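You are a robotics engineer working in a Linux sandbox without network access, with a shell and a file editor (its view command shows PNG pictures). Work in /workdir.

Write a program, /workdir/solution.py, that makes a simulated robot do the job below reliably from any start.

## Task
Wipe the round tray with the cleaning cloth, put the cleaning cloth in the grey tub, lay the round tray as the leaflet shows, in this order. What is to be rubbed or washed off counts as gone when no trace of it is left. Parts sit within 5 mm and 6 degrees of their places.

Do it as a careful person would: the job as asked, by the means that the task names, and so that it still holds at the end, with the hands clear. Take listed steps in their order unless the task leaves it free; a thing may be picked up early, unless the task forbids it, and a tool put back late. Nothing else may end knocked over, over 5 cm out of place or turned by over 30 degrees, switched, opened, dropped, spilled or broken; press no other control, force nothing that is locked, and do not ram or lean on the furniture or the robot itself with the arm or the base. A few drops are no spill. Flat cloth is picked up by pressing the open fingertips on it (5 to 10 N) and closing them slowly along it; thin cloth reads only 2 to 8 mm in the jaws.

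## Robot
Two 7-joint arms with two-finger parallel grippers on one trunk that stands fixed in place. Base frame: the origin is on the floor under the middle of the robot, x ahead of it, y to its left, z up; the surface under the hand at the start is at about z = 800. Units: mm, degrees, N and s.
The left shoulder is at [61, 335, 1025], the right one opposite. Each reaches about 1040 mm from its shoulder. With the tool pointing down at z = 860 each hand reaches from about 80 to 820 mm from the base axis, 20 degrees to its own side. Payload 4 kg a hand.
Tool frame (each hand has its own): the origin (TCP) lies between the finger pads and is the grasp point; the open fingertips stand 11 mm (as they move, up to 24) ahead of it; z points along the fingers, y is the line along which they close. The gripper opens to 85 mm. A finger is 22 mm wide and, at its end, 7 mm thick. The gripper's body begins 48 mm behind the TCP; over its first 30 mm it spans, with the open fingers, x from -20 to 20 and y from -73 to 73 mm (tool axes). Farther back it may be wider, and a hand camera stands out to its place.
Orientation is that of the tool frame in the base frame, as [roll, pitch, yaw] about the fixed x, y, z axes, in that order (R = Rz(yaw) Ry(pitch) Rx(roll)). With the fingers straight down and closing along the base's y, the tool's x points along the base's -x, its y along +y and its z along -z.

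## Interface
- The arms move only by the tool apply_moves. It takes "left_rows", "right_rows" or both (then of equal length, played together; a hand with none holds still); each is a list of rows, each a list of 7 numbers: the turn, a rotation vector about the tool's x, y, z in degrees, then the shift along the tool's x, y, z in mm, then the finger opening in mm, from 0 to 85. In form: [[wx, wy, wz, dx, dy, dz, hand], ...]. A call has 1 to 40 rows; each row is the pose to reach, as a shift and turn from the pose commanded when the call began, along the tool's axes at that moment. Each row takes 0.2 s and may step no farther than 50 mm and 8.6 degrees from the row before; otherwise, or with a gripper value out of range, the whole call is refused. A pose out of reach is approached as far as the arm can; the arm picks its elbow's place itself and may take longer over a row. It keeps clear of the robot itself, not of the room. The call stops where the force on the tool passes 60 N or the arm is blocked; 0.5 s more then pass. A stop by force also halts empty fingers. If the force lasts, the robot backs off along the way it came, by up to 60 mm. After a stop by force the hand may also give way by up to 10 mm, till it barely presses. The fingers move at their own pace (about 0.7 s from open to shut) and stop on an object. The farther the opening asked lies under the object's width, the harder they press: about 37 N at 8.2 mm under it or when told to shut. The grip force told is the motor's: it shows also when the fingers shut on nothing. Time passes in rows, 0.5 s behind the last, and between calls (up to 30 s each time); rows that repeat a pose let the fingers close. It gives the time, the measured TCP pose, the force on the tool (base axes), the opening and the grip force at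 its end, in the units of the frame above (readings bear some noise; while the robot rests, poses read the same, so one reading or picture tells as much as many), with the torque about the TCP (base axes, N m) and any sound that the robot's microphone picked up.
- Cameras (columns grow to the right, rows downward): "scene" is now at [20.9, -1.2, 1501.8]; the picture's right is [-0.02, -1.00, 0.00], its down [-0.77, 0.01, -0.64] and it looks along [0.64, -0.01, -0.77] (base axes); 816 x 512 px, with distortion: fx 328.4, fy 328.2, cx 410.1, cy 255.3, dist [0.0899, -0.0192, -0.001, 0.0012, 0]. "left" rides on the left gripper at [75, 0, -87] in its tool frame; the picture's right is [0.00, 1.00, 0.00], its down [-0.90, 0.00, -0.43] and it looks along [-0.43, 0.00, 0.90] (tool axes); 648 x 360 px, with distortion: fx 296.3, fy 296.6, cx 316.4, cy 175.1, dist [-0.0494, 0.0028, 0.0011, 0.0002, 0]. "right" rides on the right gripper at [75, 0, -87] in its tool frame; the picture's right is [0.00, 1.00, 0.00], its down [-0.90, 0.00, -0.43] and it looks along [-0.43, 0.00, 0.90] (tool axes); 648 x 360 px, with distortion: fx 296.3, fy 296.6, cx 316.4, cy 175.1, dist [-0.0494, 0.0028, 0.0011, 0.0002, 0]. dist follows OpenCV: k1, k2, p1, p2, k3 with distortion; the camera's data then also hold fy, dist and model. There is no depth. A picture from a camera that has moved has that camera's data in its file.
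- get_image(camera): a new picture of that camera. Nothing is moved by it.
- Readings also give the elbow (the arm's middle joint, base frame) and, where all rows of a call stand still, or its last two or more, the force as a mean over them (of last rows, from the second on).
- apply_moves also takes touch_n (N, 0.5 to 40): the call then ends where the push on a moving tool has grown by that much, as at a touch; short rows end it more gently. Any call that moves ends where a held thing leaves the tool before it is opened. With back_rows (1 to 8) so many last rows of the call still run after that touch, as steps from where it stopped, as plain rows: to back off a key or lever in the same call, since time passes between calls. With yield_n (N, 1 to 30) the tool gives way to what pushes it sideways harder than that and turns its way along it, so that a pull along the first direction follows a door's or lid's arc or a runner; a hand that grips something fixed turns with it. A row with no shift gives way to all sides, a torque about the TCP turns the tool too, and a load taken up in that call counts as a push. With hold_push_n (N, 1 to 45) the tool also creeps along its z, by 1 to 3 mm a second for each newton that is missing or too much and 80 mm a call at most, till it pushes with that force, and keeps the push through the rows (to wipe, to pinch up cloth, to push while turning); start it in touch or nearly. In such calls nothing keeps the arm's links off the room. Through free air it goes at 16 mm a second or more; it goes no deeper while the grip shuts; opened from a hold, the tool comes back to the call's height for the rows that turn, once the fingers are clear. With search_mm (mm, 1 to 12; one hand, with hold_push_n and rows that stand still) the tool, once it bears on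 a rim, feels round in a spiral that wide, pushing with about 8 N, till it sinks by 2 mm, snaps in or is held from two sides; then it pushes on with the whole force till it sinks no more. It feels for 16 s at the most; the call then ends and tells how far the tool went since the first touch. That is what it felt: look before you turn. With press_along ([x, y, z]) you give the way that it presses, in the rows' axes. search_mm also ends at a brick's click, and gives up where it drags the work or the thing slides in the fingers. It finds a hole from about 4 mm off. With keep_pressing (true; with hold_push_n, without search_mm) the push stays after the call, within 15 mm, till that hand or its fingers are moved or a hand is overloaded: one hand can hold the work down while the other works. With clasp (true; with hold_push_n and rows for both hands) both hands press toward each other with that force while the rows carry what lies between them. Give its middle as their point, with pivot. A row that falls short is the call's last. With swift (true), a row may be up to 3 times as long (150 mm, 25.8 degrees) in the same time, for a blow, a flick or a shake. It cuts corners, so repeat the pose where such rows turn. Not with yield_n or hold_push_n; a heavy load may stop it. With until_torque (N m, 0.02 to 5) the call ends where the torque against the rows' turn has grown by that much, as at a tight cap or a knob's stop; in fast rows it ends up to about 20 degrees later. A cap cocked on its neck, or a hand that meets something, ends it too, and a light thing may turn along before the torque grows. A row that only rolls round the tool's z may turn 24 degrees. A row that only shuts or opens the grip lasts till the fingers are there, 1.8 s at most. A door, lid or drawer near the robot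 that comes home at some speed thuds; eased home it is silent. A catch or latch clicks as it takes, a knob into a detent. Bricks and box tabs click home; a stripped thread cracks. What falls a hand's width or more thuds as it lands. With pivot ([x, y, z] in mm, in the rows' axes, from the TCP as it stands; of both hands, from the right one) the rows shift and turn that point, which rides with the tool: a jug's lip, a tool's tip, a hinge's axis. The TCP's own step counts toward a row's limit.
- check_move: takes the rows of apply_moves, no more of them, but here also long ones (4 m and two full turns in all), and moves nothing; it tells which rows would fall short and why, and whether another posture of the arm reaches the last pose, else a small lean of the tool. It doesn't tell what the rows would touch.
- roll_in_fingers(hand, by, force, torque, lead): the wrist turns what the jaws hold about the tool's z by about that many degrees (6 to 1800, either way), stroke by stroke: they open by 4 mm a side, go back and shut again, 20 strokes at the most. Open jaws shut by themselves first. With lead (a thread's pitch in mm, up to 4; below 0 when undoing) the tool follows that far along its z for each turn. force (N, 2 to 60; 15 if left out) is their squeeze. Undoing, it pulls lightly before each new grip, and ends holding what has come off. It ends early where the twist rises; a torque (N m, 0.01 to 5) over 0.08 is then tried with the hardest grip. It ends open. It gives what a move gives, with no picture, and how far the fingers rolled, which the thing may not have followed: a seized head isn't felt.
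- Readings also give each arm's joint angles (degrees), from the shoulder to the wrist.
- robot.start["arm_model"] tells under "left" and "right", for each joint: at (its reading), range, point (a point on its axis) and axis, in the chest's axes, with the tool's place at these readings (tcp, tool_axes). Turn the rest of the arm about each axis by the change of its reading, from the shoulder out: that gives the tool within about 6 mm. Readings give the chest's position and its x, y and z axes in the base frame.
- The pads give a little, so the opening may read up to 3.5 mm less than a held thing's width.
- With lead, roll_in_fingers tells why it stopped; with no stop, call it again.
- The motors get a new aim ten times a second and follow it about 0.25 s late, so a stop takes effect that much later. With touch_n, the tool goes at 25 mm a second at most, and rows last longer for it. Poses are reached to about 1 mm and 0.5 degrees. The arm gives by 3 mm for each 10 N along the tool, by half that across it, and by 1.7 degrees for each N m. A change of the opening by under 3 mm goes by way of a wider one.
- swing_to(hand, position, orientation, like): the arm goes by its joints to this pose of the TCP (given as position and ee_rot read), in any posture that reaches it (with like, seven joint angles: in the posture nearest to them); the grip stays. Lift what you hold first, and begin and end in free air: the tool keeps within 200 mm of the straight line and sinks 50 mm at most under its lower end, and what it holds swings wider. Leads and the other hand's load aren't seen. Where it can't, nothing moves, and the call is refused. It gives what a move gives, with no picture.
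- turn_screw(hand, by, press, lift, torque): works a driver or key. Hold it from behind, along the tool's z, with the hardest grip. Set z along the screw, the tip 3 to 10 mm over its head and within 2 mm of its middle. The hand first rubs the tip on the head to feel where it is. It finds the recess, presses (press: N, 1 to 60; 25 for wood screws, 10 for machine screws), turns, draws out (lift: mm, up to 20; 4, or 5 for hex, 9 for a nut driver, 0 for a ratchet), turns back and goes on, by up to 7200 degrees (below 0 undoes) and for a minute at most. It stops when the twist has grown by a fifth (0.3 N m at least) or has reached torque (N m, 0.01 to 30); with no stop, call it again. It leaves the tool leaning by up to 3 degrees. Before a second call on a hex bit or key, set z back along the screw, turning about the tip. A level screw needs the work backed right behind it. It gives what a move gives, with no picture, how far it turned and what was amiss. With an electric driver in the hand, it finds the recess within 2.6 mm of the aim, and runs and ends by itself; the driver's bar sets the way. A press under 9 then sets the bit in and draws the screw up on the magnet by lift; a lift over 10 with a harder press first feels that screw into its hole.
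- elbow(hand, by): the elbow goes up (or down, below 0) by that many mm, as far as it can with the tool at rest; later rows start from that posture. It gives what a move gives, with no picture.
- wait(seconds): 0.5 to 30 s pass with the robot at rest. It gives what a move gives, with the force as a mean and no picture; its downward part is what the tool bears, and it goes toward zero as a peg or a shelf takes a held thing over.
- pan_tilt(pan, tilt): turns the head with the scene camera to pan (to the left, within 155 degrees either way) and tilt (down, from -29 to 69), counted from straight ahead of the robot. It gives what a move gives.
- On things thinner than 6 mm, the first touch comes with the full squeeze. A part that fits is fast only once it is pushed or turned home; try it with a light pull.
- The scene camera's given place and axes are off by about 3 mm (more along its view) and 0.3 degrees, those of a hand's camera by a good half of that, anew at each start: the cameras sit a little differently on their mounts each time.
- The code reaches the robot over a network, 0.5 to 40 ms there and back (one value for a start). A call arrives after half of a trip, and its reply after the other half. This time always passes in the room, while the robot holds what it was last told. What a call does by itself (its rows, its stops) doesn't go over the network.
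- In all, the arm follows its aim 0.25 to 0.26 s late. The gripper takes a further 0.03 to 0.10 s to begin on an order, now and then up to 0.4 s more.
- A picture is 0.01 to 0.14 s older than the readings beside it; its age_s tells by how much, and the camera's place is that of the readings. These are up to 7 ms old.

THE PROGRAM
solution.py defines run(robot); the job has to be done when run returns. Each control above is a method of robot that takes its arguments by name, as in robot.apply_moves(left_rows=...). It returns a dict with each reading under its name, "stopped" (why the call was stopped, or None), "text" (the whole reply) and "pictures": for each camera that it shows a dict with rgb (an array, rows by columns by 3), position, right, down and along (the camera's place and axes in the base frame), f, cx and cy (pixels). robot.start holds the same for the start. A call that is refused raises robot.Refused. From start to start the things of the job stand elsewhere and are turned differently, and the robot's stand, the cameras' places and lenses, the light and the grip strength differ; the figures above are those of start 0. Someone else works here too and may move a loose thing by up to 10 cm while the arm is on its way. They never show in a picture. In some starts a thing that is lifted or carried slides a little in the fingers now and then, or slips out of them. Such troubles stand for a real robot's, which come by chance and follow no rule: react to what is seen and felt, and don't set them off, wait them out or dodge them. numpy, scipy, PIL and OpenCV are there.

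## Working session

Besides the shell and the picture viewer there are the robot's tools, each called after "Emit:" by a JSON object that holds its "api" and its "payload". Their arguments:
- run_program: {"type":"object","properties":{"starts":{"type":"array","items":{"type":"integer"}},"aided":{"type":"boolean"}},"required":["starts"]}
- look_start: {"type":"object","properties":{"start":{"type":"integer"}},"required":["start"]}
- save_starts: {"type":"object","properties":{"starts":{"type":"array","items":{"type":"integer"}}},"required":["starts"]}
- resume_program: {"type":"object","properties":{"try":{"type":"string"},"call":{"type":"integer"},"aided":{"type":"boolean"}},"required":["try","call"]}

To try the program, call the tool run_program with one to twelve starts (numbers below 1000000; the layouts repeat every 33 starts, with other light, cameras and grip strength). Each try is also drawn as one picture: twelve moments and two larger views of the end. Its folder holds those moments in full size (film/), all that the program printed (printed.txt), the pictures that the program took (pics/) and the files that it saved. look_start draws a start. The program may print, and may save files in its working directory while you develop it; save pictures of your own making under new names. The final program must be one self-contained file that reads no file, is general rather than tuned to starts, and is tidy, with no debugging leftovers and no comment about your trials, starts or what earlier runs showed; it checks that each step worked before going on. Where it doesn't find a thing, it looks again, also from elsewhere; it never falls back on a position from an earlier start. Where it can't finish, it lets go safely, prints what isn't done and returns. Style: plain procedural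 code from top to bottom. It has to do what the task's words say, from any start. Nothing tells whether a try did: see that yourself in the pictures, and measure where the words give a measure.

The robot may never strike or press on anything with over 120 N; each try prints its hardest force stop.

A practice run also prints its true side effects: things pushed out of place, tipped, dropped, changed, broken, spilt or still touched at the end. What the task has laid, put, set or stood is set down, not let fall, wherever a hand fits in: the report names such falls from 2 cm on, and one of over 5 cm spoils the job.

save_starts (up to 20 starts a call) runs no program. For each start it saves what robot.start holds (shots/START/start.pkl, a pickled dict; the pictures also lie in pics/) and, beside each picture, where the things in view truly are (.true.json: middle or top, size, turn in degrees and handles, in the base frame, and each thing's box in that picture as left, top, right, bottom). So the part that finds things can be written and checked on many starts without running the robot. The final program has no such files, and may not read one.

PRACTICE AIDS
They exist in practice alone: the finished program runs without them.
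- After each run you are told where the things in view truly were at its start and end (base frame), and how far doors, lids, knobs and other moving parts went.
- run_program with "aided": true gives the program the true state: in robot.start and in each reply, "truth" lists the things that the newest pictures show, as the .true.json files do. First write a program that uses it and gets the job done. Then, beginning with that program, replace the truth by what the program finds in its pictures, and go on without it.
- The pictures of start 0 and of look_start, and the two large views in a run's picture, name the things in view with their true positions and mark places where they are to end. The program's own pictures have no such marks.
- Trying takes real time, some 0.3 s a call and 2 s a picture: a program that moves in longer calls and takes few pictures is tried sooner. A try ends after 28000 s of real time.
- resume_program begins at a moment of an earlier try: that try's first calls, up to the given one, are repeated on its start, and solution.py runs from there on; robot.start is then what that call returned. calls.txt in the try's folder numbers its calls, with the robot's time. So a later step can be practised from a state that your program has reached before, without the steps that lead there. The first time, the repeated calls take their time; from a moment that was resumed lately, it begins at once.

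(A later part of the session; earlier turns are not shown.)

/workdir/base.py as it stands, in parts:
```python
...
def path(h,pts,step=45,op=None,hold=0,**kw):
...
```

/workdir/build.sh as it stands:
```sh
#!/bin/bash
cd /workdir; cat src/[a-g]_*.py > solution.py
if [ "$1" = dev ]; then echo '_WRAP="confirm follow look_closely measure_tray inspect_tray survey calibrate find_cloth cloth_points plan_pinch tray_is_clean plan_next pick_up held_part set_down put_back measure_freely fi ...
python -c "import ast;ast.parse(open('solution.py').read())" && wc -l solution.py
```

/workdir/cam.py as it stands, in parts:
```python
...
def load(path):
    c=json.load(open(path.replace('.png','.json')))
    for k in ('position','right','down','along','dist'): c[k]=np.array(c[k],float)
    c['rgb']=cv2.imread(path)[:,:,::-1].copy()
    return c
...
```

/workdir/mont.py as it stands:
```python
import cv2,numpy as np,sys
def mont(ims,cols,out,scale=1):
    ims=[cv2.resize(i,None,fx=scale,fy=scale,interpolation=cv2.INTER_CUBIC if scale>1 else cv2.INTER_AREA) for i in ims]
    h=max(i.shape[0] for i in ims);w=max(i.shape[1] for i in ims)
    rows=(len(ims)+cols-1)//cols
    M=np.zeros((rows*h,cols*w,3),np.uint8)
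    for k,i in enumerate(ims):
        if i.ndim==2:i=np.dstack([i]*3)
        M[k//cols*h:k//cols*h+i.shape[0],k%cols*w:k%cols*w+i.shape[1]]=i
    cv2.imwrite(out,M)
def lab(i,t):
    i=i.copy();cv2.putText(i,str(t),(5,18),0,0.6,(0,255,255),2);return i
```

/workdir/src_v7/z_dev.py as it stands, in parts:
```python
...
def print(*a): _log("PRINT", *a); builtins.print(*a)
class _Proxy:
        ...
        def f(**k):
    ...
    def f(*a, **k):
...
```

View /workdir/v/m.png

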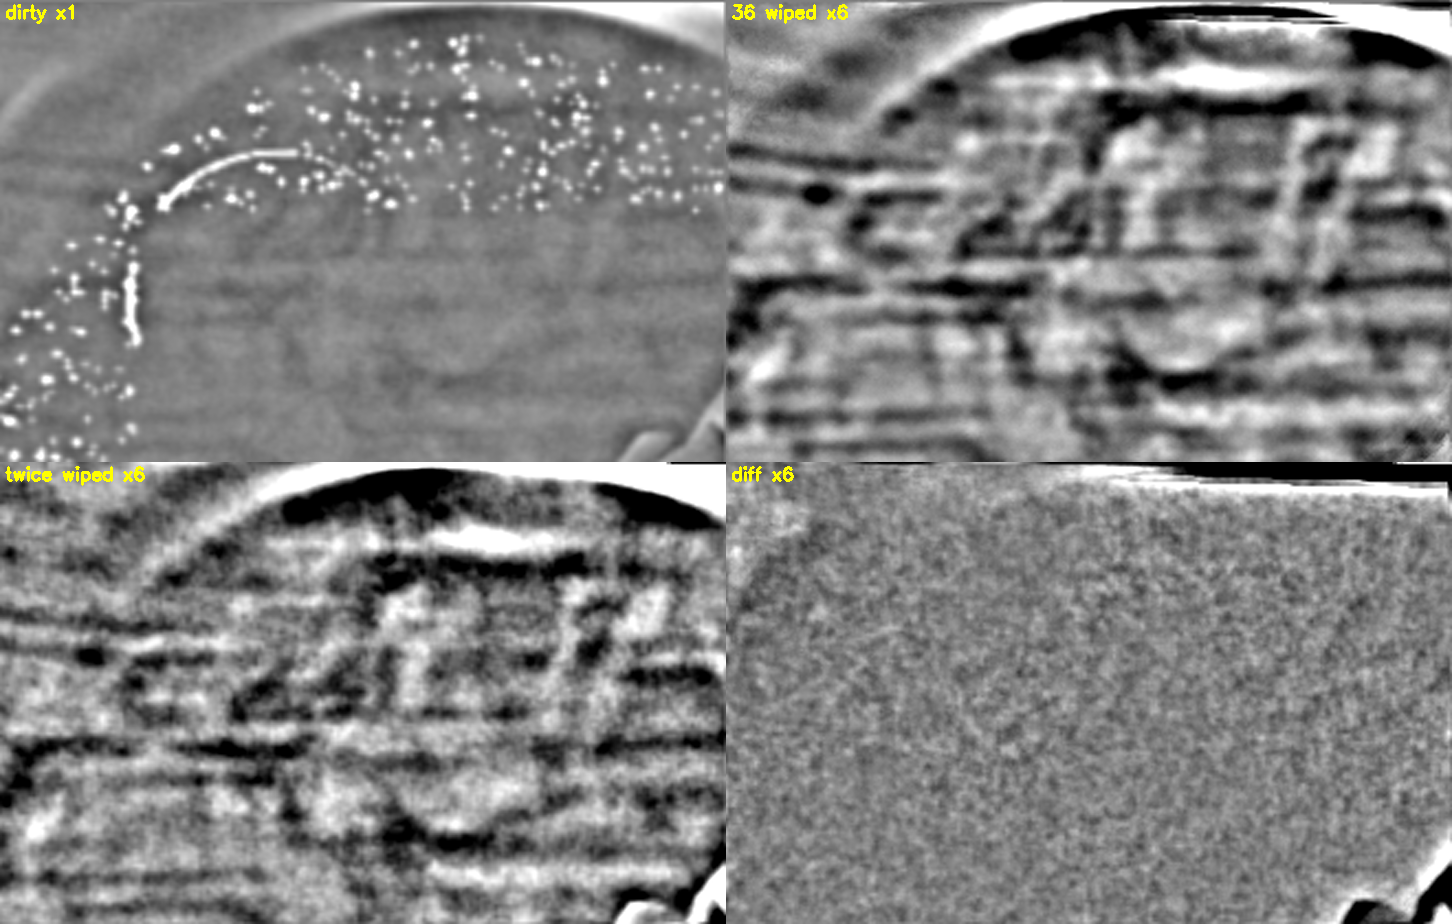

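```bash
cd /workdir && ./build.sh && awk 'length>120' solution.py | wc -l; grep -n "open(\|truth\|_log" solution.py; cp -r src src_v8
```

```text
1378 solution.py
0
```

Emit:
{"api": "run_program", "payload": {"starts": [495,496,497,498,500,501,506,510,511,512,513,523]}}

```text
start 495: the program ran to its end; ended at 478 s after 278 calls; force stops 0; side effects: none; picture: runs/023_start495/film.png
truly, at the start (base frame, mm): cleaning cloth middle [736.0, -196.0, 818.0]; round tray middle [742.0, -195.0, 815.0], turned -90.0 degrees; cloth tub top [495.0, -261.0, 804.0], turned -89.0 degrees; coaster middle [389.0, 30.0, 810.0], turned -90.0 degrees; tooth beaker middle [481.0, 30.0, 848.0], turned -90.0 degrees; coaster middle [389.0, -60.0, 810.0], turned -90.0 degrees; tooth beaker middle [481.0, -60.0, 848.0], turned -90.0 degrees; oblong soap dish middle [571.0, 145.0, 806.0], turned 77.0 degrees; wrapped soap middle [389.0, 113.0, 815.0], turned -90.0 degrees; cotton pad jar middle [571.0, 325.0, 830.0], turned -92.0 degrees; jar lid middle [481.0, 154.0, 819.0], turned 119.0 degrees; grey tub middle [495.0, -261.0, 827.0], turned -89.0 degrees; steel service tray middle [435.0, 75.0, 807.0], turned -90.0 degrees
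truly, at the end (base frame, mm): cleaning cloth middle [497.0, -262.0, 817.0]; round tray middle [742.0, -195.0, 815.0], turned -90.0 degrees; cloth tub top [495.0, -261.0, 804.0], turned -89.0 degrees; coaster middle [790.0, -148.0, 811.0], turned -91.0 degrees; tooth beaker middle [793.0, -240.0, 854.0], turned -139.0 degrees; coaster middle [791.0, -241.0, 811.0], turned -55.0 degrees; tooth beaker middle [789.0, -147.0, 854.0], turned -78.0 degrees; oblong soap dish middle [692.0, -156.0, 811.0], turned 90.0 degrees; wrapped soap middle [692.0, -155.0, 821.0], turned -90.0 degrees; cotton pad jar middle [691.0, -249.0, 835.0], turned -103.0 degrees; jar lid middle [691.0, -249.0, 873.0], turned 107.0 degrees; grey tub middle [495.0, -261.0, 827.0], turned -89.0 degrees; squeegee middle [653.0, 718.0, 812.0], turned 90.0 degrees
truly, parts that move: amenity box lid turns from 0 (shut) to 100 (open) degrees: -0 at the start, -0 to -0 on the way, -0 at the end; towel ring turns from 0 (shut) to 100 (open) degrees: 0 at the start, 0 to 0 on the way, 0 at the end; basin stopper slides from 0 (shut) to 13 (open) mm: 13 at the start, 13 to 13 on the way, 13 at the end; right cupboard door turns from 0 (shut) to 100 (open) degrees: 0 at the start, 0 to 0 on the way, 0 at the end

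start 496: the program ran to its end; ended at 476 s after 270 calls; force stops 0; side effects: none; picture: runs/023_start496/film.png
truly, at the start (base frame, mm): cleaning cloth middle [686.0, -96.0, 818.0]; round tray middle [692.0, -95.0, 815.0], turned -90.0 degrees; cloth tub top [359.0, -157.0, 804.0], turned -91.0 degrees; coaster middle [335.0, 117.0, 810.0], turned -89.0 degrees; tooth beaker middle [439.0, 189.0, 848.0], turned 175.0 degrees; coaster middle [397.0, 28.0, 810.0], turned 135.0 degrees; tooth beaker middle [525.0, 103.0, 844.0], turned 82.0 degrees; oblong soap dish middle [332.0, 292.0, 810.0], turned -89.0 degrees; wrapped soap middle [343.0, 208.0, 815.0], turned -1.0 degrees; cotton pad jar middle [448.0, 299.0, 834.0], turned -4.0 degrees; jar lid middle [437.0, 411.0, 815.0], turned 82.0 degrees; grey tub middle [359.0, -157.0, 827.0], turned -91.0 degrees; steel service tray middle [380.0, 163.0, 807.0], turned -89.0 degrees
truly, at the end (base frame, mm): cleaning cloth middle [361.0, -158.0, 817.0]; round tray middle [692.0, -95.0, 815.0], turned -90.0 degrees; cloth tub top [359.0, -157.0, 804.0], turned -91.0 degrees; coaster middle [743.0, -49.0, 811.0], turned -48.0 degrees; tooth beaker middle [742.0, -140.0, 854.0], turned 151.0 degrees; coaster middle [743.0, -141.0, 811.0], turned 27.0 degrees; tooth beaker middle [741.0, -49.0, 854.0], turned 89.0 degrees; oblong soap dish middle [642.0, -55.0, 811.0], turned -89.0 degrees; wrapped soap middle [642.0, -55.0, 821.0], turned -90.0 degrees; cotton pad jar middle [642.0, -149.0, 835.0], turned -53.0 degrees; jar lid middle [643.0, -148.0, 873.0], turned 22.0 degrees; grey tub middle [359.0, -157.0, 827.0], turned -91.0 degrees
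truly, parts that move: amenity box lid turns from 0 (shut) to 100 (open) degrees: -0 at the start, -0 to -0 on the way, -0 at the end; towel ring turns from 0 (shut) to 100 (open) degrees: 0 at the start, 0 to 0 on the way, 0 at the end; basin stopper slides from 0 (shut) to 13 (open) mm: 13 at the start, 13 to 13 on the way, 13 at the end; right cupboard door turns from 0 (shut) to 100 (open) degrees: 0 at the start, 0 to 0 on the way, 0 at the end; top drawer slides from 0 (shut) to 380 (open) mm: 0 at the start, 0 to 0 on the way, 0 at the end

start 497: the program ran to its end; ended at 571 s after 339 calls; force stops 0; side effects: none; picture: runs/023_start497/film.png
truly, at the start (base frame, mm): cleaning cloth middle [686.0, -145.0, 818.0]; round tray middle [692.0, -145.0, 815.0], turned -90.0 degrees; cloth tub top [383.0, -218.0, 804.0], turned -89.0 degrees; coaster middle [339.0, 80.0, 810.0], turned -90.0 degrees; tooth beaker middle [320.0, -15.0, 848.0], turned -177.0 degrees; coaster middle [523.0, 84.0, 806.0], turned 164.0 degrees; tooth beaker middle [433.0, -33.0, 848.0], turned -27.0 degrees; oblong soap dish middle [339.0, 255.0, 810.0], turned -90.0 degrees; wrapped soap middle [520.0, 436.0, 811.0], turned -146.0 degrees; cotton pad jar middle [519.0, 326.0, 830.0], turned 99.0 degrees; jar lid middle [427.0, 181.0, 819.0], turned 11.0 degrees; grey tub middle [383.0, -218.0, 827.0], turned -89.0 degrees; steel service tray middle [385.0, 125.0, 807.0], turned -90.0 degrees
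truly, at the end (base frame, mm): cleaning cloth middle [385.0, -221.0, 817.0]; round tray middle [692.0, -145.0, 815.0], turned -90.0 degrees; cloth tub top [383.0, -218.0, 804.0], turned -89.0 degrees; coaster middle [743.0, -191.0, 811.0], turned -150.0 degrees; tooth beaker middle [744.0, -190.0, 854.0], turned 147.0 degrees; coaster middle [742.0, -100.0, 811.0], turned -125.0 degrees; tooth beaker middle [742.0, -100.0, 854.0], turned -16.0 degrees; oblong soap dish middle [643.0, -106.0, 811.0], turned -90.0 degrees; wrapped soap middle [644.0, -106.0, 821.0], turned -90.0 degrees; cotton pad jar middle [643.0, -200.0, 835.0], turned 63.0 degrees; jar lid middle [643.0, -200.0, 873.0], turned 0.0 degrees; grey tub middle [383.0, -218.0, 827.0], turned -89.0 degrees; squeegee middle [603.0, 768.0, 812.0], turned 90.0 degrees
truly, parts that move: amenity box lid turns from 0 (shut) to 100 (open) degrees: -0 at the start, -0 to -0 on the way, -0 at the end; towel ring turns from 0 (shut) to 100 (open) degrees: 0 at the start, 0 to 0 on the way, 0 at the end; basin stopper slides from 0 (shut) to 13 (open) mm: 13 at the start, 13 to 13 on the way, 13 at the end; right cupboard door turns from 0 (shut) to 100 (open) degrees: 0 at the start, 0 to 0 on the way, 0 at the end; top drawer slides from 0 (shut) to 380 (open) mm: 0 at the start, 0 to 0 on the way, 0 at the end

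start 498: the program ran to its end; ended at 537 s after 297 calls; force stops 0; side effects: none; picture: runs/023_start498/film.png
truly, at the start (base frame, mm): cleaning cloth middle [686.0, -246.0, 818.0]; round tray middle [692.0, -245.0, 815.0], turned -90.0 degrees; cloth tub top [376.0, -310.0, 804.0], turned -99.0 degrees; coaster middle [339.0, -20.0, 810.0], turned -90.0 degrees; tooth beaker middle [431.0, -20.0, 848.0], turned -90.0 degrees; coaster middle [339.0, -110.0, 810.0], turned -90.0 degrees; tooth beaker middle [431.0, -110.0, 848.0], turned -90.0 degrees; oblong soap dish middle [339.0, 155.0, 810.0], turned -90.0 degrees; wrapped soap middle [339.0, 63.0, 815.0], turned -90.0 degrees; cotton pad jar middle [514.0, 53.0, 830.0], turned 1.0 degrees; jar lid middle [442.0, 117.0, 819.0], turned 85.0 degrees; grey tub middle [376.0, -310.0, 827.0], turned -99.0 degrees; steel service tray middle [385.0, 25.0, 807.0], turned -90.0 degrees
truly, at the end (base frame, mm): cleaning cloth middle [378.0, -312.0, 817.0]; round tray middle [692.0, -245.0, 815.0], turned -90.0 degrees; cloth tub top [376.0, -310.0, 804.0], turned -99.0 degrees; coaster middle [741.0, -289.0, 811.0], turned -150.0 degrees; tooth beaker middle [743.0, -199.0, 854.0], turned -102.0 degrees; coaster middle [743.0, -200.0, 811.0], turned -77.0 degrees; tooth beaker middle [742.0, -289.0, 854.0], turned -151.0 degrees; oblong soap dish middle [643.0, -205.0, 811.0], turned -90.0 degrees; wrapped soap middle [641.0, -204.0, 821.0], turned -89.0 degrees; cotton pad jar middle [643.0, -299.0, 835.0], turned -11.0 degrees; jar lid middle [643.0, -300.0, 873.0], turned 84.0 degrees; grey tub middle [376.0, -310.0, 827.0], turned -99.0 degrees; squeegee middle [603.0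, 668.0, 812.0], turned 90.0 degrees
truly, parts that move: amenity box lid turns from 0 (shut) to 100 (open) degrees: -0 at the start, -0 to -0 on the way, -0 at the end; towel ring turns from 0 (shut) to 100 (open) degrees: 0 at the start, 0 to 0 on the way, 0 at the end; basin stopper slides from 0 (shut) to 13 (open) mm: 13 at the start, 13 to 13 on the way, 13 at the end; right cupboard door turns from 0 (shut) to 100 (open) degrees: 0 at the start, 0 to 0 on the way, 0 at the end

start 500: the program ran to its end; ended at 432 s after 241 calls; force stops 0; side effects: none; picture: runs/023_start500/film.png
truly, at the start (base frame, mm): cleaning cloth middle [736.0, -196.0, 818.0]; round tray middle [742.0, -195.0, 815.0], turned -90.0 degrees; cloth tub top [439.0, -243.0, 804.0], turned -93.0 degrees; coaster middle [579.0, 25.0, 806.0], turned 55.0 degrees; tooth beaker middle [481.0, 30.0, 848.0], turned -90.0 degrees; coaster middle [389.0, -60.0, 810.0], turned -90.0 degrees; tooth beaker middle [481.0, -60.0, 848.0], turned -90.0 degrees; oblong soap dish middle [389.0, 205.0, 810.0], turned -90.0 degrees; wrapped soap middle [405.0, 29.0, 815.0], turned -61.0 degrees; cotton pad jar middle [448.0, 108.0, 834.0], turned 174.0 degrees; jar lid middle [365.0, 315.0, 815.0], turned 26.0 degrees; grey tub middle [439.0, -243.0, 827.0], turned -93.0 degrees; steel service tray middle [435.0, 75.0, 807.0], turned -90.0 degrees
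truly, at the end (base frame, mm): cleaning cloth middle [442.0, -245.0, 817.0]; round tray middle [742.0, -195.0, 815.0], turned -90.0 degrees; cloth tub top [439.0, -243.0, 804.0], turned -93.0 degrees; coaster middle [793.0, -150.0, 811.0], turned -29.0 degrees; tooth beaker middle [793.0, -149.0, 854.0], turned -126.0 degrees; coaster middle [793.0, -241.0, 811.0], turned -63.0 degrees; tooth beaker middle [794.0, -241.0, 854.0], turned -138.0 degrees; oblong soap dish middle [693.0, -155.0, 811.0], turned -90.0 degrees; wrapped soap middle [692.0, -154.0, 821.0], turned -90.0 degrees; cotton pad jar middle [691.0, -250.0, 835.0], turned 97.0 degrees; jar lid middle [691.0, -250.0, 873.0], turned -32.0 degrees; grey tub middle [439.0, -243.0, 827.0], turned -93.0 degrees; squeegee middle [653.0, 718.0, 812.0], turned 90.0 degrees
truly, parts that move: amenity box lid turns from 0 (shut) to 100 (open) degrees: -0 at the start, -0 to -0 on the way, -0 at the end; towel ring turns from 0 (shut) to 100 (open) degrees: 0 at the start, 0 to 0 on the way, 0 at the end; basin stopper slides from 0 (shut) to 13 (open) mm: 13 at the start, 13 to 13 on the way, 13 at the end

start 501: the program ran to its end; ended at 480 s after 274 calls; force stops 0; side effects: none; picture: runs/023_start501/film.png
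truly, at the start (base frame, mm): cleaning cloth middle [736.0, -196.0, 818.0]; round tray middle [742.0, -195.0, 815.0], turned -90.0 degrees; cloth tub top [490.0, -277.0, 804.0], turned -91.0 degrees; coaster middle [389.0, 30.0, 810.0], turned -90.0 degrees; tooth beaker middle [481.0, 30.0, 848.0], turned -90.0 degrees; coaster middle [371.0, -50.0, 810.0], turned 89.0 degrees; tooth beaker middle [496.0, -55.0, 848.0], turned 41.0 degrees; oblong soap dish middle [423.0, 207.0, 810.0], turned -14.0 degrees; wrapped soap middle [389.0, 113.0, 815.0], turned -90.0 degrees; cotton pad jar middle [528.0, 406.0, 830.0], turned -12.0 degrees; jar lid middle [564.0, 172.0, 815.0], turned -148.0 degrees; grey tub middle [490.0, -277.0, 827.0], turned -91.0 degrees; steel service tray middle [435.0, 75.0, 807.0], turned -90.0 degrees; towel ring middle [260.0, -250.0, 670.0], turned to 0.0 degrees (shut 0.0, open 100.0)
truly, at the end (base frame, mm): cleaning cloth middle [493.0, -279.0, 817.0]; round tray middle [742.0, -195.0, 815.0], turned -90.0 degrees; cloth tub top [490.0, -277.0, 804.0], turned -91.0 degrees; coaster middle [792.0, -149.0, 811.0], turned -90.0 degrees; tooth beaker middle [794.0, -241.0, 854.0], turned -161.0 degrees; coaster middle [793.0, -242.0, 811.0], turned 65.0 degrees; tooth beaker middle [794.0, -148.0, 854.0], turned 6.0 degrees; oblong soap dish middle [692.0, -155.0, 811.0], turned 90.0 degrees; wrapped soap middle [691.0, -155.0, 821.0], turned -90.0 degrees; cotton pad jar middle [693.0, -250.0, 835.0], turned -96.0 degrees; jar lid middle [692.0, -250.0, 873.0], turned -149.0 degrees; grey tub middle [490.0, -277.0, 827.0], turned -91.0 degrees; squeegee middle [653.0, 718.0, 812.0], turned 90.0 degrees
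truly, parts that move: towel ring turns from 0 (shut) to 100 (open) degrees: 0 at the start, 0 to 0 on the way, 0 at the end; amenity box lid turns from 0 (shut) to 100 (open) degrees: -0 at the start, -0 to -0 on the way, -0 at the end; right cupboard door turns from 0 (shut) to 100 (open) degrees: 0 at the start, 0 to 0 on the way, 0 at the end; basin stopper slides from 0 (shut) to 13 (open) mm: 13 at the start, 13 to 13 on the way, 13 at the end; top drawer slides from 0 (shut) to 380 (open) mm: 0 at the start, 0 to 0 on the way, 0 at the end

start 506: the program ran to its end; ended at 649 s after 387 calls; force stops 0; side effects: none; picture: runs/023_start506/film.png
truly, at the start (base frame, mm): cleaning cloth middle [686.0, -45.0, 818.0]; round tray middle [692.0, -45.0, 815.0], turned -90.0 degrees; cloth tub top [410.0, -110.0, 804.0], turned -100.0 degrees; coaster middle [342.0, 192.0, 810.0], turned 53.0 degrees; tooth beaker middle [431.0, 180.0, 848.0], turned -90.0 degrees; coaster middle [339.0, 90.0, 810.0], turned -90.0 degrees; tooth beaker middle [450.0, 90.0, 848.0], turned -148.0 degrees; oblong soap dish middle [446.0, 269.0, 810.0], turned -106.0 degrees; wrapped soap middle [374.0, 369.0, 815.0], turned -83.0 degrees; cotton pad jar middle [528.0, 314.0, 830.0], turned 180.0 degrees; jar lid middle [464.0, 513.0, 815.0], turned -36.0 degrees; grey tub middle [410.0, -110.0, 827.0], turned -100.0 degrees; steel service tray middle [385.0, 225.0, 807.0], turned -90.0 degrees
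truly, at the end (base frame, mm): cleaning cloth middle [410.0, -111.0, 817.0]; round tray middle [692.0, -45.0, 815.0], turned -90.0 degrees; cloth tub top [410.0, -110.0, 804.0], turned -100.0 degrees; coaster middle [743.0, -91.0, 811.0], turned 17.0 degrees; tooth beaker middle [743.0, -90.0, 854.0], turned -138.0 degrees; coaster middle [741.0, 2.0, 811.0], turned -131.0 degrees; tooth beaker middle [741.0, 1.0, 854.0], turned -148.0 degrees; oblong soap dish middle [643.0, -4.0, 811.0], turned -90.0 degrees; wrapped soap middle [644.0, -4.0, 821.0], turned -90.0 degrees; cotton pad jar middle [642.0, -101.0, 835.0], turned 179.0 degrees; jar lid middle [642.0, -100.0, 873.0], turned -131.0 degrees
truly, parts that move: amenity box lid turns from 0 (shut) to 100 (open) degrees: -0 at the start, -0 to -0 on the way, -0 at the end; towel ring turns from 0 (shut) to 100 (open) degrees: 0 at the start, 0 to 0 on the way, 0 at the end; basin stopper slides from 0 (shut) to 13 (open) mm: 13 at the start, 13 to 13 on the way, 13 at the end; right cupboard door turns from 0 (shut) to 100 (open) degrees: 0 at the start, 0 to 0 on the way, 0 at the end; top drawer slides from 0 (shut) to 380 (open) mm: 0 at the start, 0 to 0 on the way, 0 at the end

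start 510: the program ran to its end; ended at 520 s after 294 calls; force stops 0; side effects: none; picture: runs/023_start510/film.png
truly, at the start (base frame, mm): cleaning cloth middle [686.0, -46.0, 818.0]; round tray middle [692.0, -45.0, 815.0], turned -90.0 degrees; cloth tub top [402.0, -67.0, 804.0], turned -102.0 degrees; coaster middle [519.0, 381.0, 806.0], turned 24.0 degrees; tooth beaker middle [427.0, 235.0, 848.0], turned -89.0 degrees; coaster middle [411.0, 136.0, 810.0], turned 12.0 degrees; tooth beaker middle [346.0, 222.0, 848.0], turned 13.0 degrees; oblong soap dish middle [332.0, 409.0, 810.0], turned -89.0 degrees; wrapped soap middle [333.0, 317.0, 815.0], turned -89.0 degrees; cotton pad jar middle [400.0, 414.0, 834.0], turned -178.0 degrees; jar lid middle [425.0, 320.0, 819.0], turned -89.0 degrees; steel service tray middle [380.0, 279.0, 807.0], turned -89.0 degrees; grey tub middle [402.0, -67.0, 827.0], turned -102.0 degrees
truly, at the end (base frame, mm): cleaning cloth middle [402.0, -68.0, 817.0]; round tray middle [692.0, -45.0, 815.0], turned -90.0 degrees; cloth tub top [402.0, -67.0, 804.0], turned -102.0 degrees; coaster middle [742.0, 2.0, 811.0], turned 72.0 degrees; tooth beaker middle [742.0, 2.0, 854.0], turned -101.0 degrees; coaster middle [741.0, -90.0, 811.0], turned -85.0 degrees; tooth beaker middle [742.0, -89.0, 854.0], turned 1.0 degrees; oblong soap dish middle [642.0, -3.0, 811.0], turned -90.0 degrees; wrapped soap middle [643.0, -3.0, 821.0], turned -90.0 degrees; cotton pad jar middle [641.0, -97.0, 835.0], turned 147.0 degrees; jar lid middle [642.0, -98.0, 873.0], turned -148.0 degrees
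truly, parts that move: amenity box lid turns from 0 (shut) to 100 (open) degrees: -0 at the start, -0 to -0 on the way, -0 at the end; towel ring turns from 0 (shut) to 100 (open) degrees: 0 at the start, 0 to 0 on the way, 0 at the end; basin stopper slides from 0 (shut) to 13 (open) mm: 13 at the start, 13 to 13 on the way, 13 at the end; left cupboard door turns from 0 (shut) to 100 (open) degrees: 0 at the start, 0 to 0 on the way, 0 at the end

start 511: the program ran to its end; ended at 547 s after 317 calls; force stops 0; side effects: none; picture: runs/023_start511/film.png
truly, at the start (base frame, mm): cleaning cloth middle [686.0, -146.0, 818.0]; round tray middle [692.0, -145.0, 815.0], turned -90.0 degrees; cloth tub top [415.0, -199.0, 804.0], turned -86.0 degrees; coaster middle [339.0, 80.0, 810.0], turned -90.0 degrees; tooth beaker middle [431.0, 80.0, 848.0], turned -90.0 degrees; coaster middle [324.0, -6.0, 810.0], turned 153.0 degrees; tooth beaker middle [393.0, 169.0, 848.0], turned -176.0 degrees; oblong soap dish middle [339.0, 255.0, 810.0], turned -90.0 degrees; wrapped soap middle [519.0, 414.0, 811.0], turned 171.0 degrees; cotton pad jar middle [529.0, 88.0, 830.0], turned 14.0 degrees; jar lid middle [523.0, 327.0, 815.0], turned -43.0 degrees; steel service tray middle [385.0, 125.0, 807.0], turned -90.0 degrees; grey tub middle [415.0, -199.0, 827.0], turned -86.0 degrees
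truly, at the end (base frame, mm): cleaning cloth middle [417.0, -201.0, 817.0]; round tray middle [692.0, -145.0, 815.0], turned -90.0 degrees; cloth tub top [416.0, -199.0, 804.0], turned -86.0 degrees; coaster middle [742.0, -192.0, 811.0], turned -137.0 degrees; tooth beaker middle [743.0, -191.0, 854.0], turned -150.0 degrees; coaster middle [743.0, -101.0, 811.0], turned 151.0 degrees; tooth beaker middle [744.0, -100.0, 854.0], turned 173.0 degrees; oblong soap dish middle [642.0, -106.0, 811.0], turned -90.0 degrees; wrapped soap middle [643.0, -105.0, 821.0], turned -90.0 degrees; cotton pad jar middle [644.0, -201.0, 835.0], turned 25.0 degrees; jar lid middle [644.0, -202.0, 873.0], turned -69.0 degrees; grey tub middle [416.0, -199.0, 827.0], turned -86.0 degrees; squeegee middle [603.0, 768.0, 812.0], turned 90.0 degrees
truly, parts that move: amenity box lid turns from 0 (shut) to 100 (open) degrees: -0 at the start, -0 to -0 on the way, -0 at the end; towel ring turns from 0 (shut) to 100 (open) degrees: 0 at the start, 0 to 0 on the way, 0 at the end; basin stopper slides from 0 (shut) to 13 (open) mm: 13 at the start, 13 to 13 on the way, 13 at the end; right cupboard door turns from 0 (shut) to 100 (open) degrees: 0 at the start, 0 to 0 on the way, 0 at the end; top drawer slides from 0 (shut) to 380 (open) mm: 0 at the start, 0 to 0 on the way, 0 at the end

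start 512: the program ran to its end; ended at 633 s after 349 calls; force stops 0; side effects: none; picture: runs/023_start512/film.png
truly, at the start (base frame, mm): cleaning cloth middle [686.0, -46.0, 818.0]; round tray middle [692.0, -45.0, 815.0], turned -90.0 degrees; cloth tub top [365.0, -91.0, 804.0], turned -87.0 degrees; coaster middle [339.0, 180.0, 810.0], turned -90.0 degrees; tooth beaker middle [347.0, 267.0, 848.0], turned 105.0 degrees; coaster middle [329.0, 80.0, 810.0], turned 16.0 degrees; tooth beaker middle [452.0, 95.0, 848.0], turned 41.0 degrees; oblong soap dish middle [339.0, 355.0, 810.0], turned -90.0 degrees; wrapped soap middle [522.0, 247.0, 811.0], turned 152.0 degrees; cotton pad jar middle [377.0, 509.0, 830.0], turned -44.0 degrees; jar lid middle [435.0, 307.0, 819.0], turned -115.0 degrees; grey tub middle [365.0, -91.0, 827.0], turned -87.0 degrees; steel service tray middle [385.0, 225.0, 807.0], turned -90.0 degrees
truly, at the end (base frame, mm): cleaning cloth middle [368.0, -92.0, 817.0]; round tray middle [692.0, -45.0, 815.0], turned -90.0 degrees; cloth tub top [365.0, -91.0, 804.0], turned -87.0 degrees; coaster middle [743.0, -89.0, 811.0], turned -124.0 degrees; tooth beaker middle [743.0, -89.0, 854.0], turned 70.0 degrees; coaster middle [742.0, 2.0, 811.0], turned 5.0 degrees; tooth beaker middle [743.0, 2.0, 854.0], turned 41.0 degrees; oblong soap dish middle [644.0, -5.0, 811.0], turned -90.0 degrees; wrapped soap middle [643.0, -2.0, 821.0], turned -90.0 degrees; cotton pad jar middle [643.0, -100.0, 835.0], turned -152.0 degrees; jar lid middle [642.0, -100.0, 873.0], turned -139.0 degrees
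truly, parts that move: amenity box lid turns from 0 (shut) to 100 (open) degrees: -0 at the start, -0 to -0 on the way, -0 at the end; towel ring turns from 0 (shut) to 100 (open) degrees: 0 at the start, 0 to 0 on the way, 0 at the end; right cupboard door turns from 0 (shut) to 100 (open) degrees: 0 at the start, 0 to 0 on the way, 0 at the end; basin stopper slides from 0 (shut) to 13 (open) mm: 13 at the start, 13 to 13 on the way, 13 at the end; top drawer slides from 0 (shut) to 380 (open) mm: 0 at the start, 0 to 0 on the way, 0 at the end

start 513: the program ran to its end; ended at 537 s after 305 calls; force stops 0; side effects: none; picture: runs/023_start513/film.png
truly, at the start (base frame, mm): cleaning cloth middle [686.0, -96.0, 818.0]; round tray middle [692.0, -95.0, 815.0], turned -90.0 degrees; cloth tub top [421.0, -156.0, 804.0], turned -100.0 degrees; coaster middle [339.0, 130.0, 810.0], turned -90.0 degrees; tooth beaker middle [431.0, 130.0, 848.0], turned -90.0 degrees; coaster middle [525.0, 150.0, 806.0], turned 17.0 degrees; tooth beaker middle [402.0, 18.0, 848.0], turned 50.0 degrees; oblong soap dish middle [328.0, 424.0, 806.0], turned -175.0 degrees; wrapped soap middle [339.0, 213.0, 815.0], turned -90.0 degrees; cotton pad jar middle [378.0, 307.0, 834.0], turned -66.0 degrees; jar lid middle [528.0, 289.0, 815.0], turned -149.0 degrees; grey tub middle [421.0, -156.0, 827.0], turned -100.0 degrees; steel service tray middle [385.0, 175.0, 807.0], turned -90.0 degrees
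truly, at the end (base frame, mm): cleaning cloth middle [425.0, -156.0, 817.0]; round tray middle [692.0, -95.0, 815.0], turned -90.0 degrees; cloth tub top [421.0, -156.0, 804.0], turned -100.0 degrees; coaster middle [742.0, -141.0, 811.0], turned -150.0 degrees; tooth beaker middle [743.0, -50.0, 854.0], turned -78.0 degrees; coaster middle [744.0, -49.0, 811.0], turned 100.0 degrees; tooth beaker middle [742.0, -142.0, 854.0], turned 1.0 degrees; oblong soap dish middle [642.0, -55.0, 811.0], turned 90.0 degrees; wrapped soap middle [643.0, -55.0, 821.0], turned -91.0 degrees; cotton pad jar middle [642.0, -150.0, 835.0], turned -138.0 degrees; jar lid middle [642.0, -150.0, 873.0], turned 176.0 degrees; grey tub middle [421.0, -156.0, 827.0], turned -100.0 degrees
truly, parts that move: amenity box lid turns from 0 (shut) to 100 (open) degrees: -0 at the start, -0 to -0 on the way, -0 at the end; towel ring turns from 0 (shut) to 100 (open) degrees: 0 at the start, 0 to 0 on the way, 0 at the end; right cupboard door turns from 0 (shut) to 100 (open) degrees: 0 at the start, 0 to 0 on the way, 0 at the end; basin stopper slides from 0 (shut) to 13 (open) mm: 13 at the start, 13 to 13 on the way, 13 at the end; top drawer slides from 0 (shut) to 380 (open) mm: 0 at the start, 0 to 0 on the way, 0 at the end; left cupboard door turns from 0 (shut) to 100 (open) degrees: 0 at the start, 0 to 0 on the way, 0 at the end

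start 523: the program ran to its end; ended at 488 s after 292 calls; force stops 0; side effects: none; picture: runs/023_start523/film.png
truly, at the start (base frame, mm): cleaning cloth middle [736.0, -246.0, 818.0]; round tray middle [742.0, -245.0, 815.0], turned -90.0 degrees; cloth tub top [450.0, -308.0, 804.0], turned -84.0 degrees; coaster middle [495.0, -74.0, 810.0], turned -28.0 degrees; tooth beaker middle [564.0, 155.0, 844.0], turned 6.0 degrees; coaster middle [380.0, -116.0, 810.0], turned 171.0 degrees; tooth beaker middle [575.0, 61.0, 844.0], turned 5.0 degrees; oblong soap dish middle [389.0, 155.0, 810.0], turned -90.0 degrees; wrapped soap middle [389.0, 63.0, 815.0], turned -90.0 degrees; cotton pad jar middle [560.0, 270.0, 830.0], turned 175.0 degrees; jar lid middle [481.0, 65.0, 819.0], turned -90.0 degrees; steel service tray middle [435.0, 25.0, 807.0], turned -90.0 degrees; grey tub middle [450.0, -308.0, 827.0], turned -84.0 degrees
truly, at the end (base frame, mm): cleaning cloth middle [451.0, -312.0, 817.0]; round tray middle [742.0, -245.0, 815.0], turned -90.0 degrees; cloth tub top [450.0, -308.0, 804.0], turned -84.0 degrees; coaster middle [793.0, -290.0, 811.0], turned -40.0 degrees; tooth beaker middle [793.0, -291.0, 854.0], turned -66.0 degrees; coaster middle [792.0, -200.0, 811.0], turned 39.0 degrees; tooth beaker middle [793.0, -199.0, 854.0], turned -31.0 degrees; oblong soap dish middle [693.0, -204.0, 811.0], turned -90.0 degrees; wrapped soap middle [692.0, -203.0, 821.0], turned -90.0 degrees; cotton pad jar middle [692.0, -298.0, 835.0], turned 129.0 degrees; jar lid middle [692.0, -298.0, 873.0], turned -102.0 degrees; grey tub middle [450.0, -308.0, 827.0], turned -84.0 degrees; squeegee middle [653.0, 668.0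, 812.0], turned 90.0 degrees
truly, parts that move: amenity box lid turns from 0 (shut) to 100 (open) degrees: -0 at the start, -0 to -0 on the way, -0 at the end; towel ring turns from 0 (shut) to 100 (open) degrees: 0 at the start, 0 to 0 on the way, 0 at the end; basin stopper slides from 0 (shut) to 13 (open) mm: 13 at the start, 13 to 13 on the way, 13 at the end
```

```bash
cd /workdir && cat > meas.py <<'E'
import numpy as np,sys
# start: tray | coaster beaker coaster beaker dish soap jar lid
G={'c':[(50,46),(50,-46)],'d':[(-50,40)],'j':[(-50,-55)]}
for l in sys.stdin:
    v=np.array(l.split(),float);P=v[3:].reshape(8,2)-v[1:3]
    e=[min(np.hypot(*(p-g)) for g in G[k]) for p,k in zip(P,'ccccddjj')]
    print(int(v[0]),np.round(e,1),'max %.1f'%max(e))
E
python meas.py <<'E'
495 742 -195 790 -148 793 -240 791 -241 789 -147 692 -156 692 -155 691 -249 691 -249
496 692 -95 743 -49 742 -140 743 -141 741 -49 642 -55 642 -55 642 -149 643 -148
497 692 -145 743 -191 744 -190 742 -100 742 -100 643 -106 644 -106 643 -200 643 -200
498 692 -245 741 -289 743 -199 743 -200 742 -289 643 -205 641 -204 643 -299 643 -300
500 742 -195 793 -150 793 -149 793 -241 794 -241 693 -155 692 -154 691 -250 691 -250
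501 742 -195 792 -149 794 -241 793 -242 794 -148 692 -155 691 -155 693 -250 692 -250
506 692 -45 743 -91 743 -90 741 2 741 1 643 -4 644 -4 642 -101 642 -100
510 692 -45 742 2 742 2 741 -90 742 -89 642 -3 643 -3 641 -97 642 -98
511 692 -145 742 -192 743 -191 743 -101 744 -100 642 -106 643 -105 644 -201 644 -202
512 692 -45 743 -89 743 -89 742 2 743 2 644 -5 643 -2 643 -100 642 -100
513 692 -95 742 -141 743 -50 744 -49 742 -142 642 -55 643 -55 642 -150 642 -150
523 742 -245 793 -290 793 -291 792 -200 793 -199 693 -204 692 -203 692 -298 692 -298
E
head -12 runs/023_start506/calls.txt | cut -c1-220; cat runs/023_*/printed.txt | head; grep -il "left the tool\|thud" runs/023_*/calls.txt
cat > endm.py <<'E'
import sys,glob,cv2,numpy as np
from mont import *
ims=[]
for d in sorted(glob.glob(f'runs/{sys.argv[1]}_*')):
    F=sorted(glob.glob(d+'/pics/*right.png'),key=lambda f:int(f.split('/')[-1].split('_')[0]))
    im=cv2.imread(F[-1])[:,124:524];ims.append(lab(np.clip((im/255)**0.7*280,0,255).astype(np.uint8),d.split('start')[1]))
mont(ims,4,'v/m.png',1)
E
python endm.py 023
```

```text
495 [2.2 1.4 1.  3.6 1.  0.  1.4 1.4] max 3.6
496 [1.  1.  1.  1.  0.  0.  1.  2.2] max 2.2
497 [1.  2.2 1.  1.  1.4 2.2 1.  1. ] max 2.2
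498 [2.2 1.  1.4 2.  1.  1.4 1.4 1. ] max 2.2
500 [1.4 1.  1.  2.  1.  1.  1.  1. ] max 2.0
501 [0.  2.  1.4 2.2 0.  1.  1.  0. ] max 2.2
506 [1.  1.4 1.4 1.  1.4 2.2 1.  0. ] max 2.2
510 [1.  1.  1.4 2.  2.  2.2 3.2 2. ] max 3.2
511 [1.  1.  2.2 2.2 1.  1.  2.2 2.8] max 2.8
512 [2.2 2.2 1.  1.4 2.  3.2 1.  0. ] max 3.2
513 [0.  1.4 2.  1.  0.  1.  0.  0. ] max 2.0
523 [1.4 1.  1.  1.  1.4 2.  2.  2. ] max 2.0
1 2.4 s apply_moves
2 8.7 s swing_to
3 9.9 s apply_moves
4 18.4 s swing_to
5 18.4 s get_image
6 21.3 s apply_moves
7 21.3 s get_image
8 22.9 s apply_moves
9 25.2 s swing_to
10 25.2 s get_image
11 26.0 s apply_moves
12 27.2 s swing_to
```

View /workdir/v/m.png

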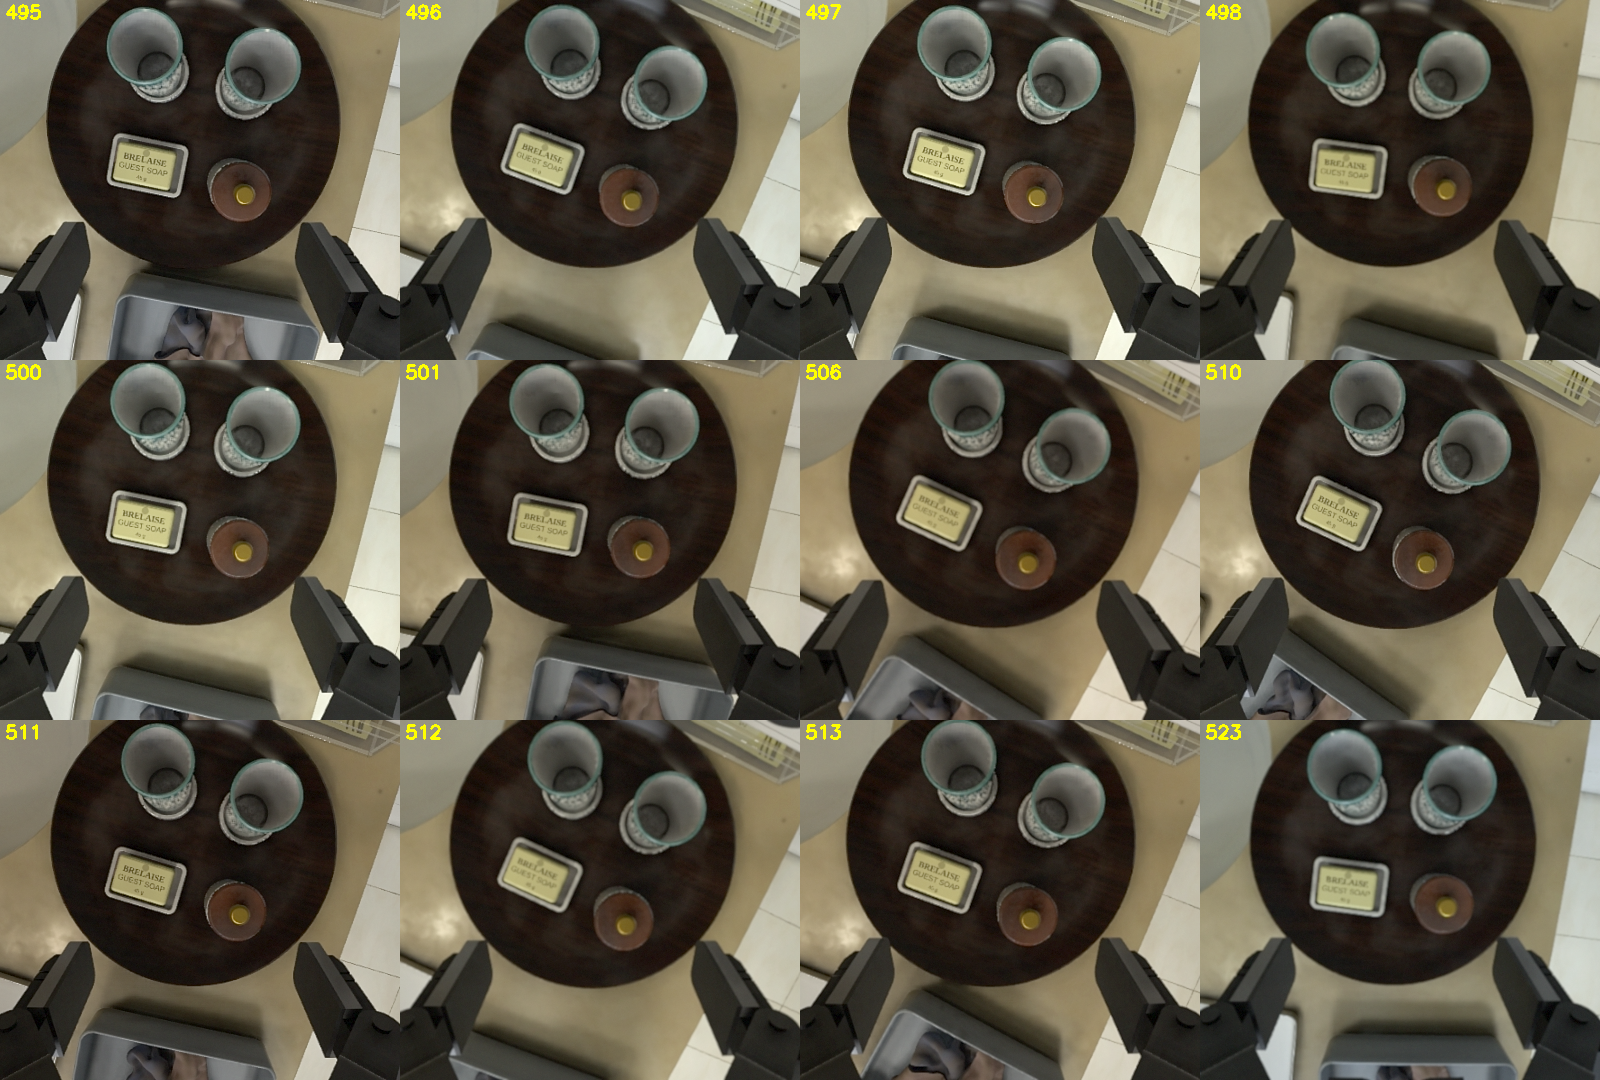

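```bash
cd /workdir && cat > ev.py <<'E'
import sys,glob,json,numpy as np,os
for d in sorted(glob.glob(f'runs/{sys.argv[1]}_*')):
    F=sorted(glob.glob(d+'/pics/*.json'),key=lambda f:int(f.split('/')[-1].split('_')[0]))
    o=[]
    for f in F[3:]:
        c=json.load(open(f));n=os.path.basename(f)[:-5];z=c['position'][2]
        if 'scene' in f: o.append('S'+n.split('_')[0])
        elif abs(z-1090)<4: o.append(f"F{n}({c['position'][0]:.0f},{c['position'][1]:.0f})")
    print(d,len(F),*o)
E
python ev.py 023; python - <<'E'
import sys;sys.path.insert(0,'/workdir')
import cv2,numpy as np
from mont import *
ims=[cv2.resize(cv2.imread(f'/workdir/runs/005_start24/pics/{n}_right.png'),None,fx=1.25,fy=1.25,interpolation=cv2.INTER_CUBIC) for n in ('004','020','022','024')]
mont(ims,2,'/workdir/v/m.png',1)
E
```

```text
runs/023_start495 73 S007 S013 F242_right(670,-251) F244_right(633,-318) F246_right(616,-192)
runs/023_start496 70 S007 S013 S027 F223_right(625,-154) F225_right(597,-228) F227_right(562,-109)
runs/023_start497 91 S007 S013 F154_right(505,70) F234_right(595,-276) F236_right(567,-153) F349_right(340,-11)
runs/023_start498 83 S007 S013 S093 F116_right(500,40) S131 F260_right(622,-299) F262_right(582,-365) F264_right(570,-238)
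runs/023_start500 66 S007 S013 F208_right(670,-252) F210_right(631,-322) F212_right(617,-195)
runs/023_start501 74 S007 S013 F241_right(670,-254) F243_right(636,-323) F245_right(618,-196)
runs/023_start506 104 S007 S013 F281_right(368,345) S292 F339_right(326,286) F422_right(622,-108) F424_right(604,-181)
runs/023_start510 80 S007 S013 F232_right(622,-104) F234_right(601,-179) F236_right(554,-63) F238_right(620,-104) F240_right(601,-177) F242_right(554,-63) F257_right(623,-105) F259_right(605,-176) F261_right(558,-62)
runs/023_start511 83 S007 S013 F148_right(321,-4) S162 F248_right(624,-202) F250_right(593,-278) F252_right(564,-152)
runs/023_start512 86 S007 S013 F286_right(624,-107) F288_right(604,-184) F291_right(561,-65)
runs/023_start513 86 S007 S013 F201_right(409,276) S213 F269_right(622,-157) F271_right(598,-228)
runs/023_start523 78 S007 S013 F217_right(620,-239) F298_right(435,-29)
```

View /workdir/v/m.png

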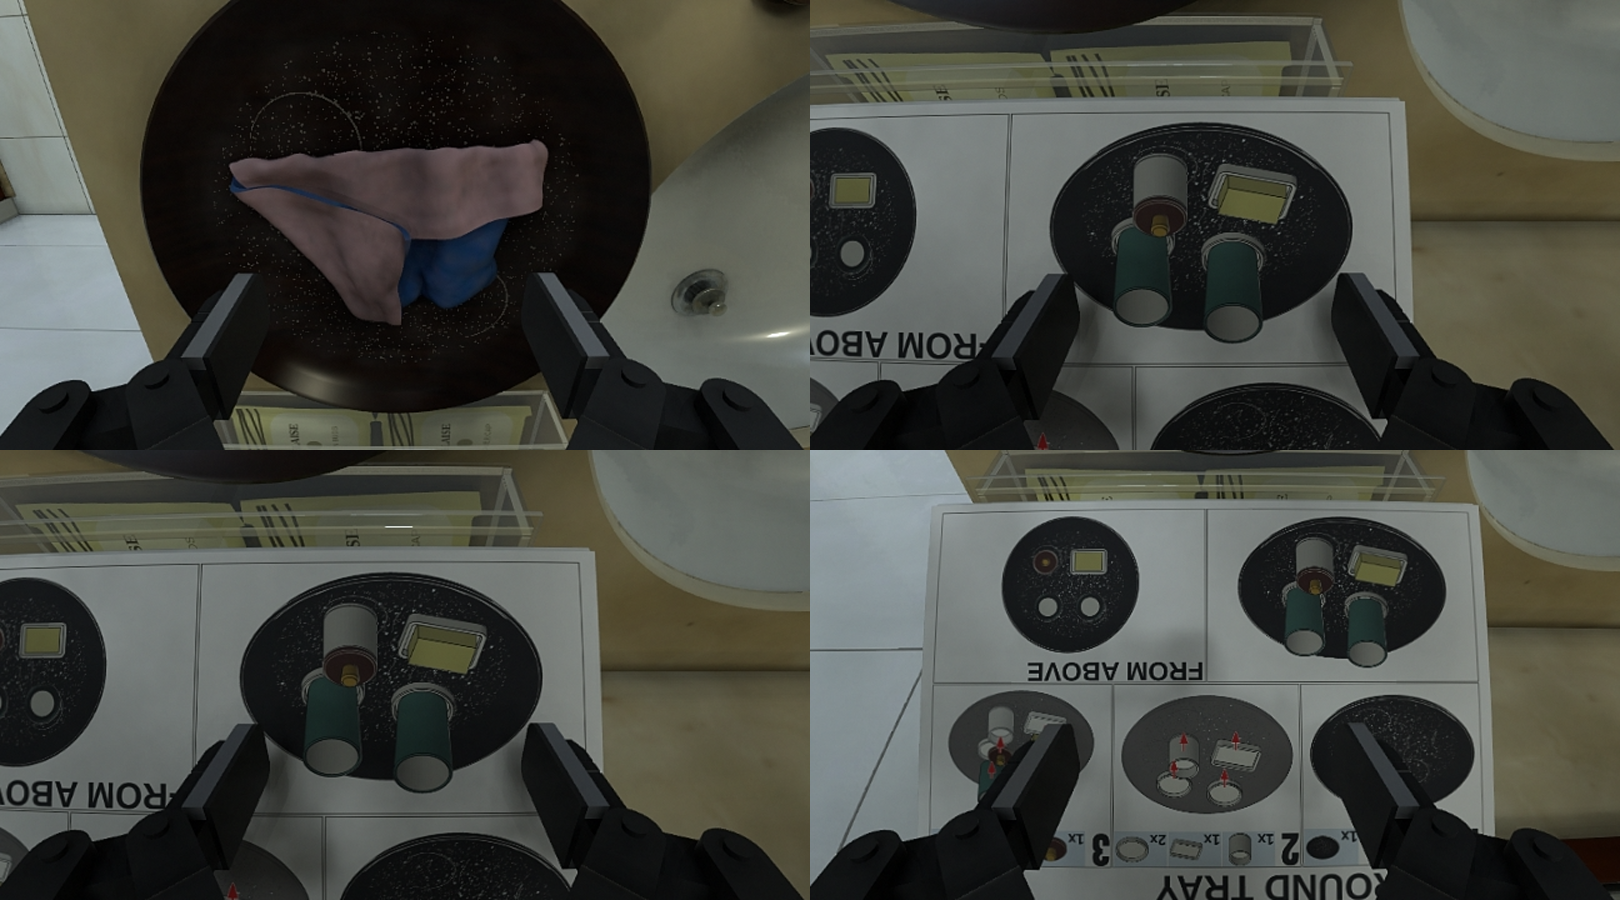

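```bash
cd /workdir && cat > ev2.py <<'E'
import sys,glob,json,numpy as np,os,cv2
from mont import *
ims=[];run=sys.argv[1];b,a=int(sys.argv[2]),int(sys.argv[3])
for x in sys.argv[4:]:
    s,n=x.split(':')
    F=sorted(glob.glob(f'runs/{run}_start{s}/pics/*.png'),key=lambda f:int(f.split('/')[-1].split('_')[0]))
    N=[int(os.path.basename(f).split('_')[0]) for f in F];i=N.index(int(n))
    for k in range(i-b,i+a+1):
        c=json.load(open(F[k][:-3]+'json'));im=cv2.imread(F[k])
        im=im[100:460,230:630] if 'scene' in F[k] else im[:,124:524]
        ims.append(lab(np.clip((im/255)**0.75*280,0,255).astype(np.uint8),f"{s} {N[k]} {np.round(c['position']).astype(int)}"))
mont(ims,a+b+1,'v/m.png',float(os.environ.get('S',0.8)))
E
python ev2.py 023 3 1 497:154 497:349 506:339 523:298
```

```text
(no output)
```

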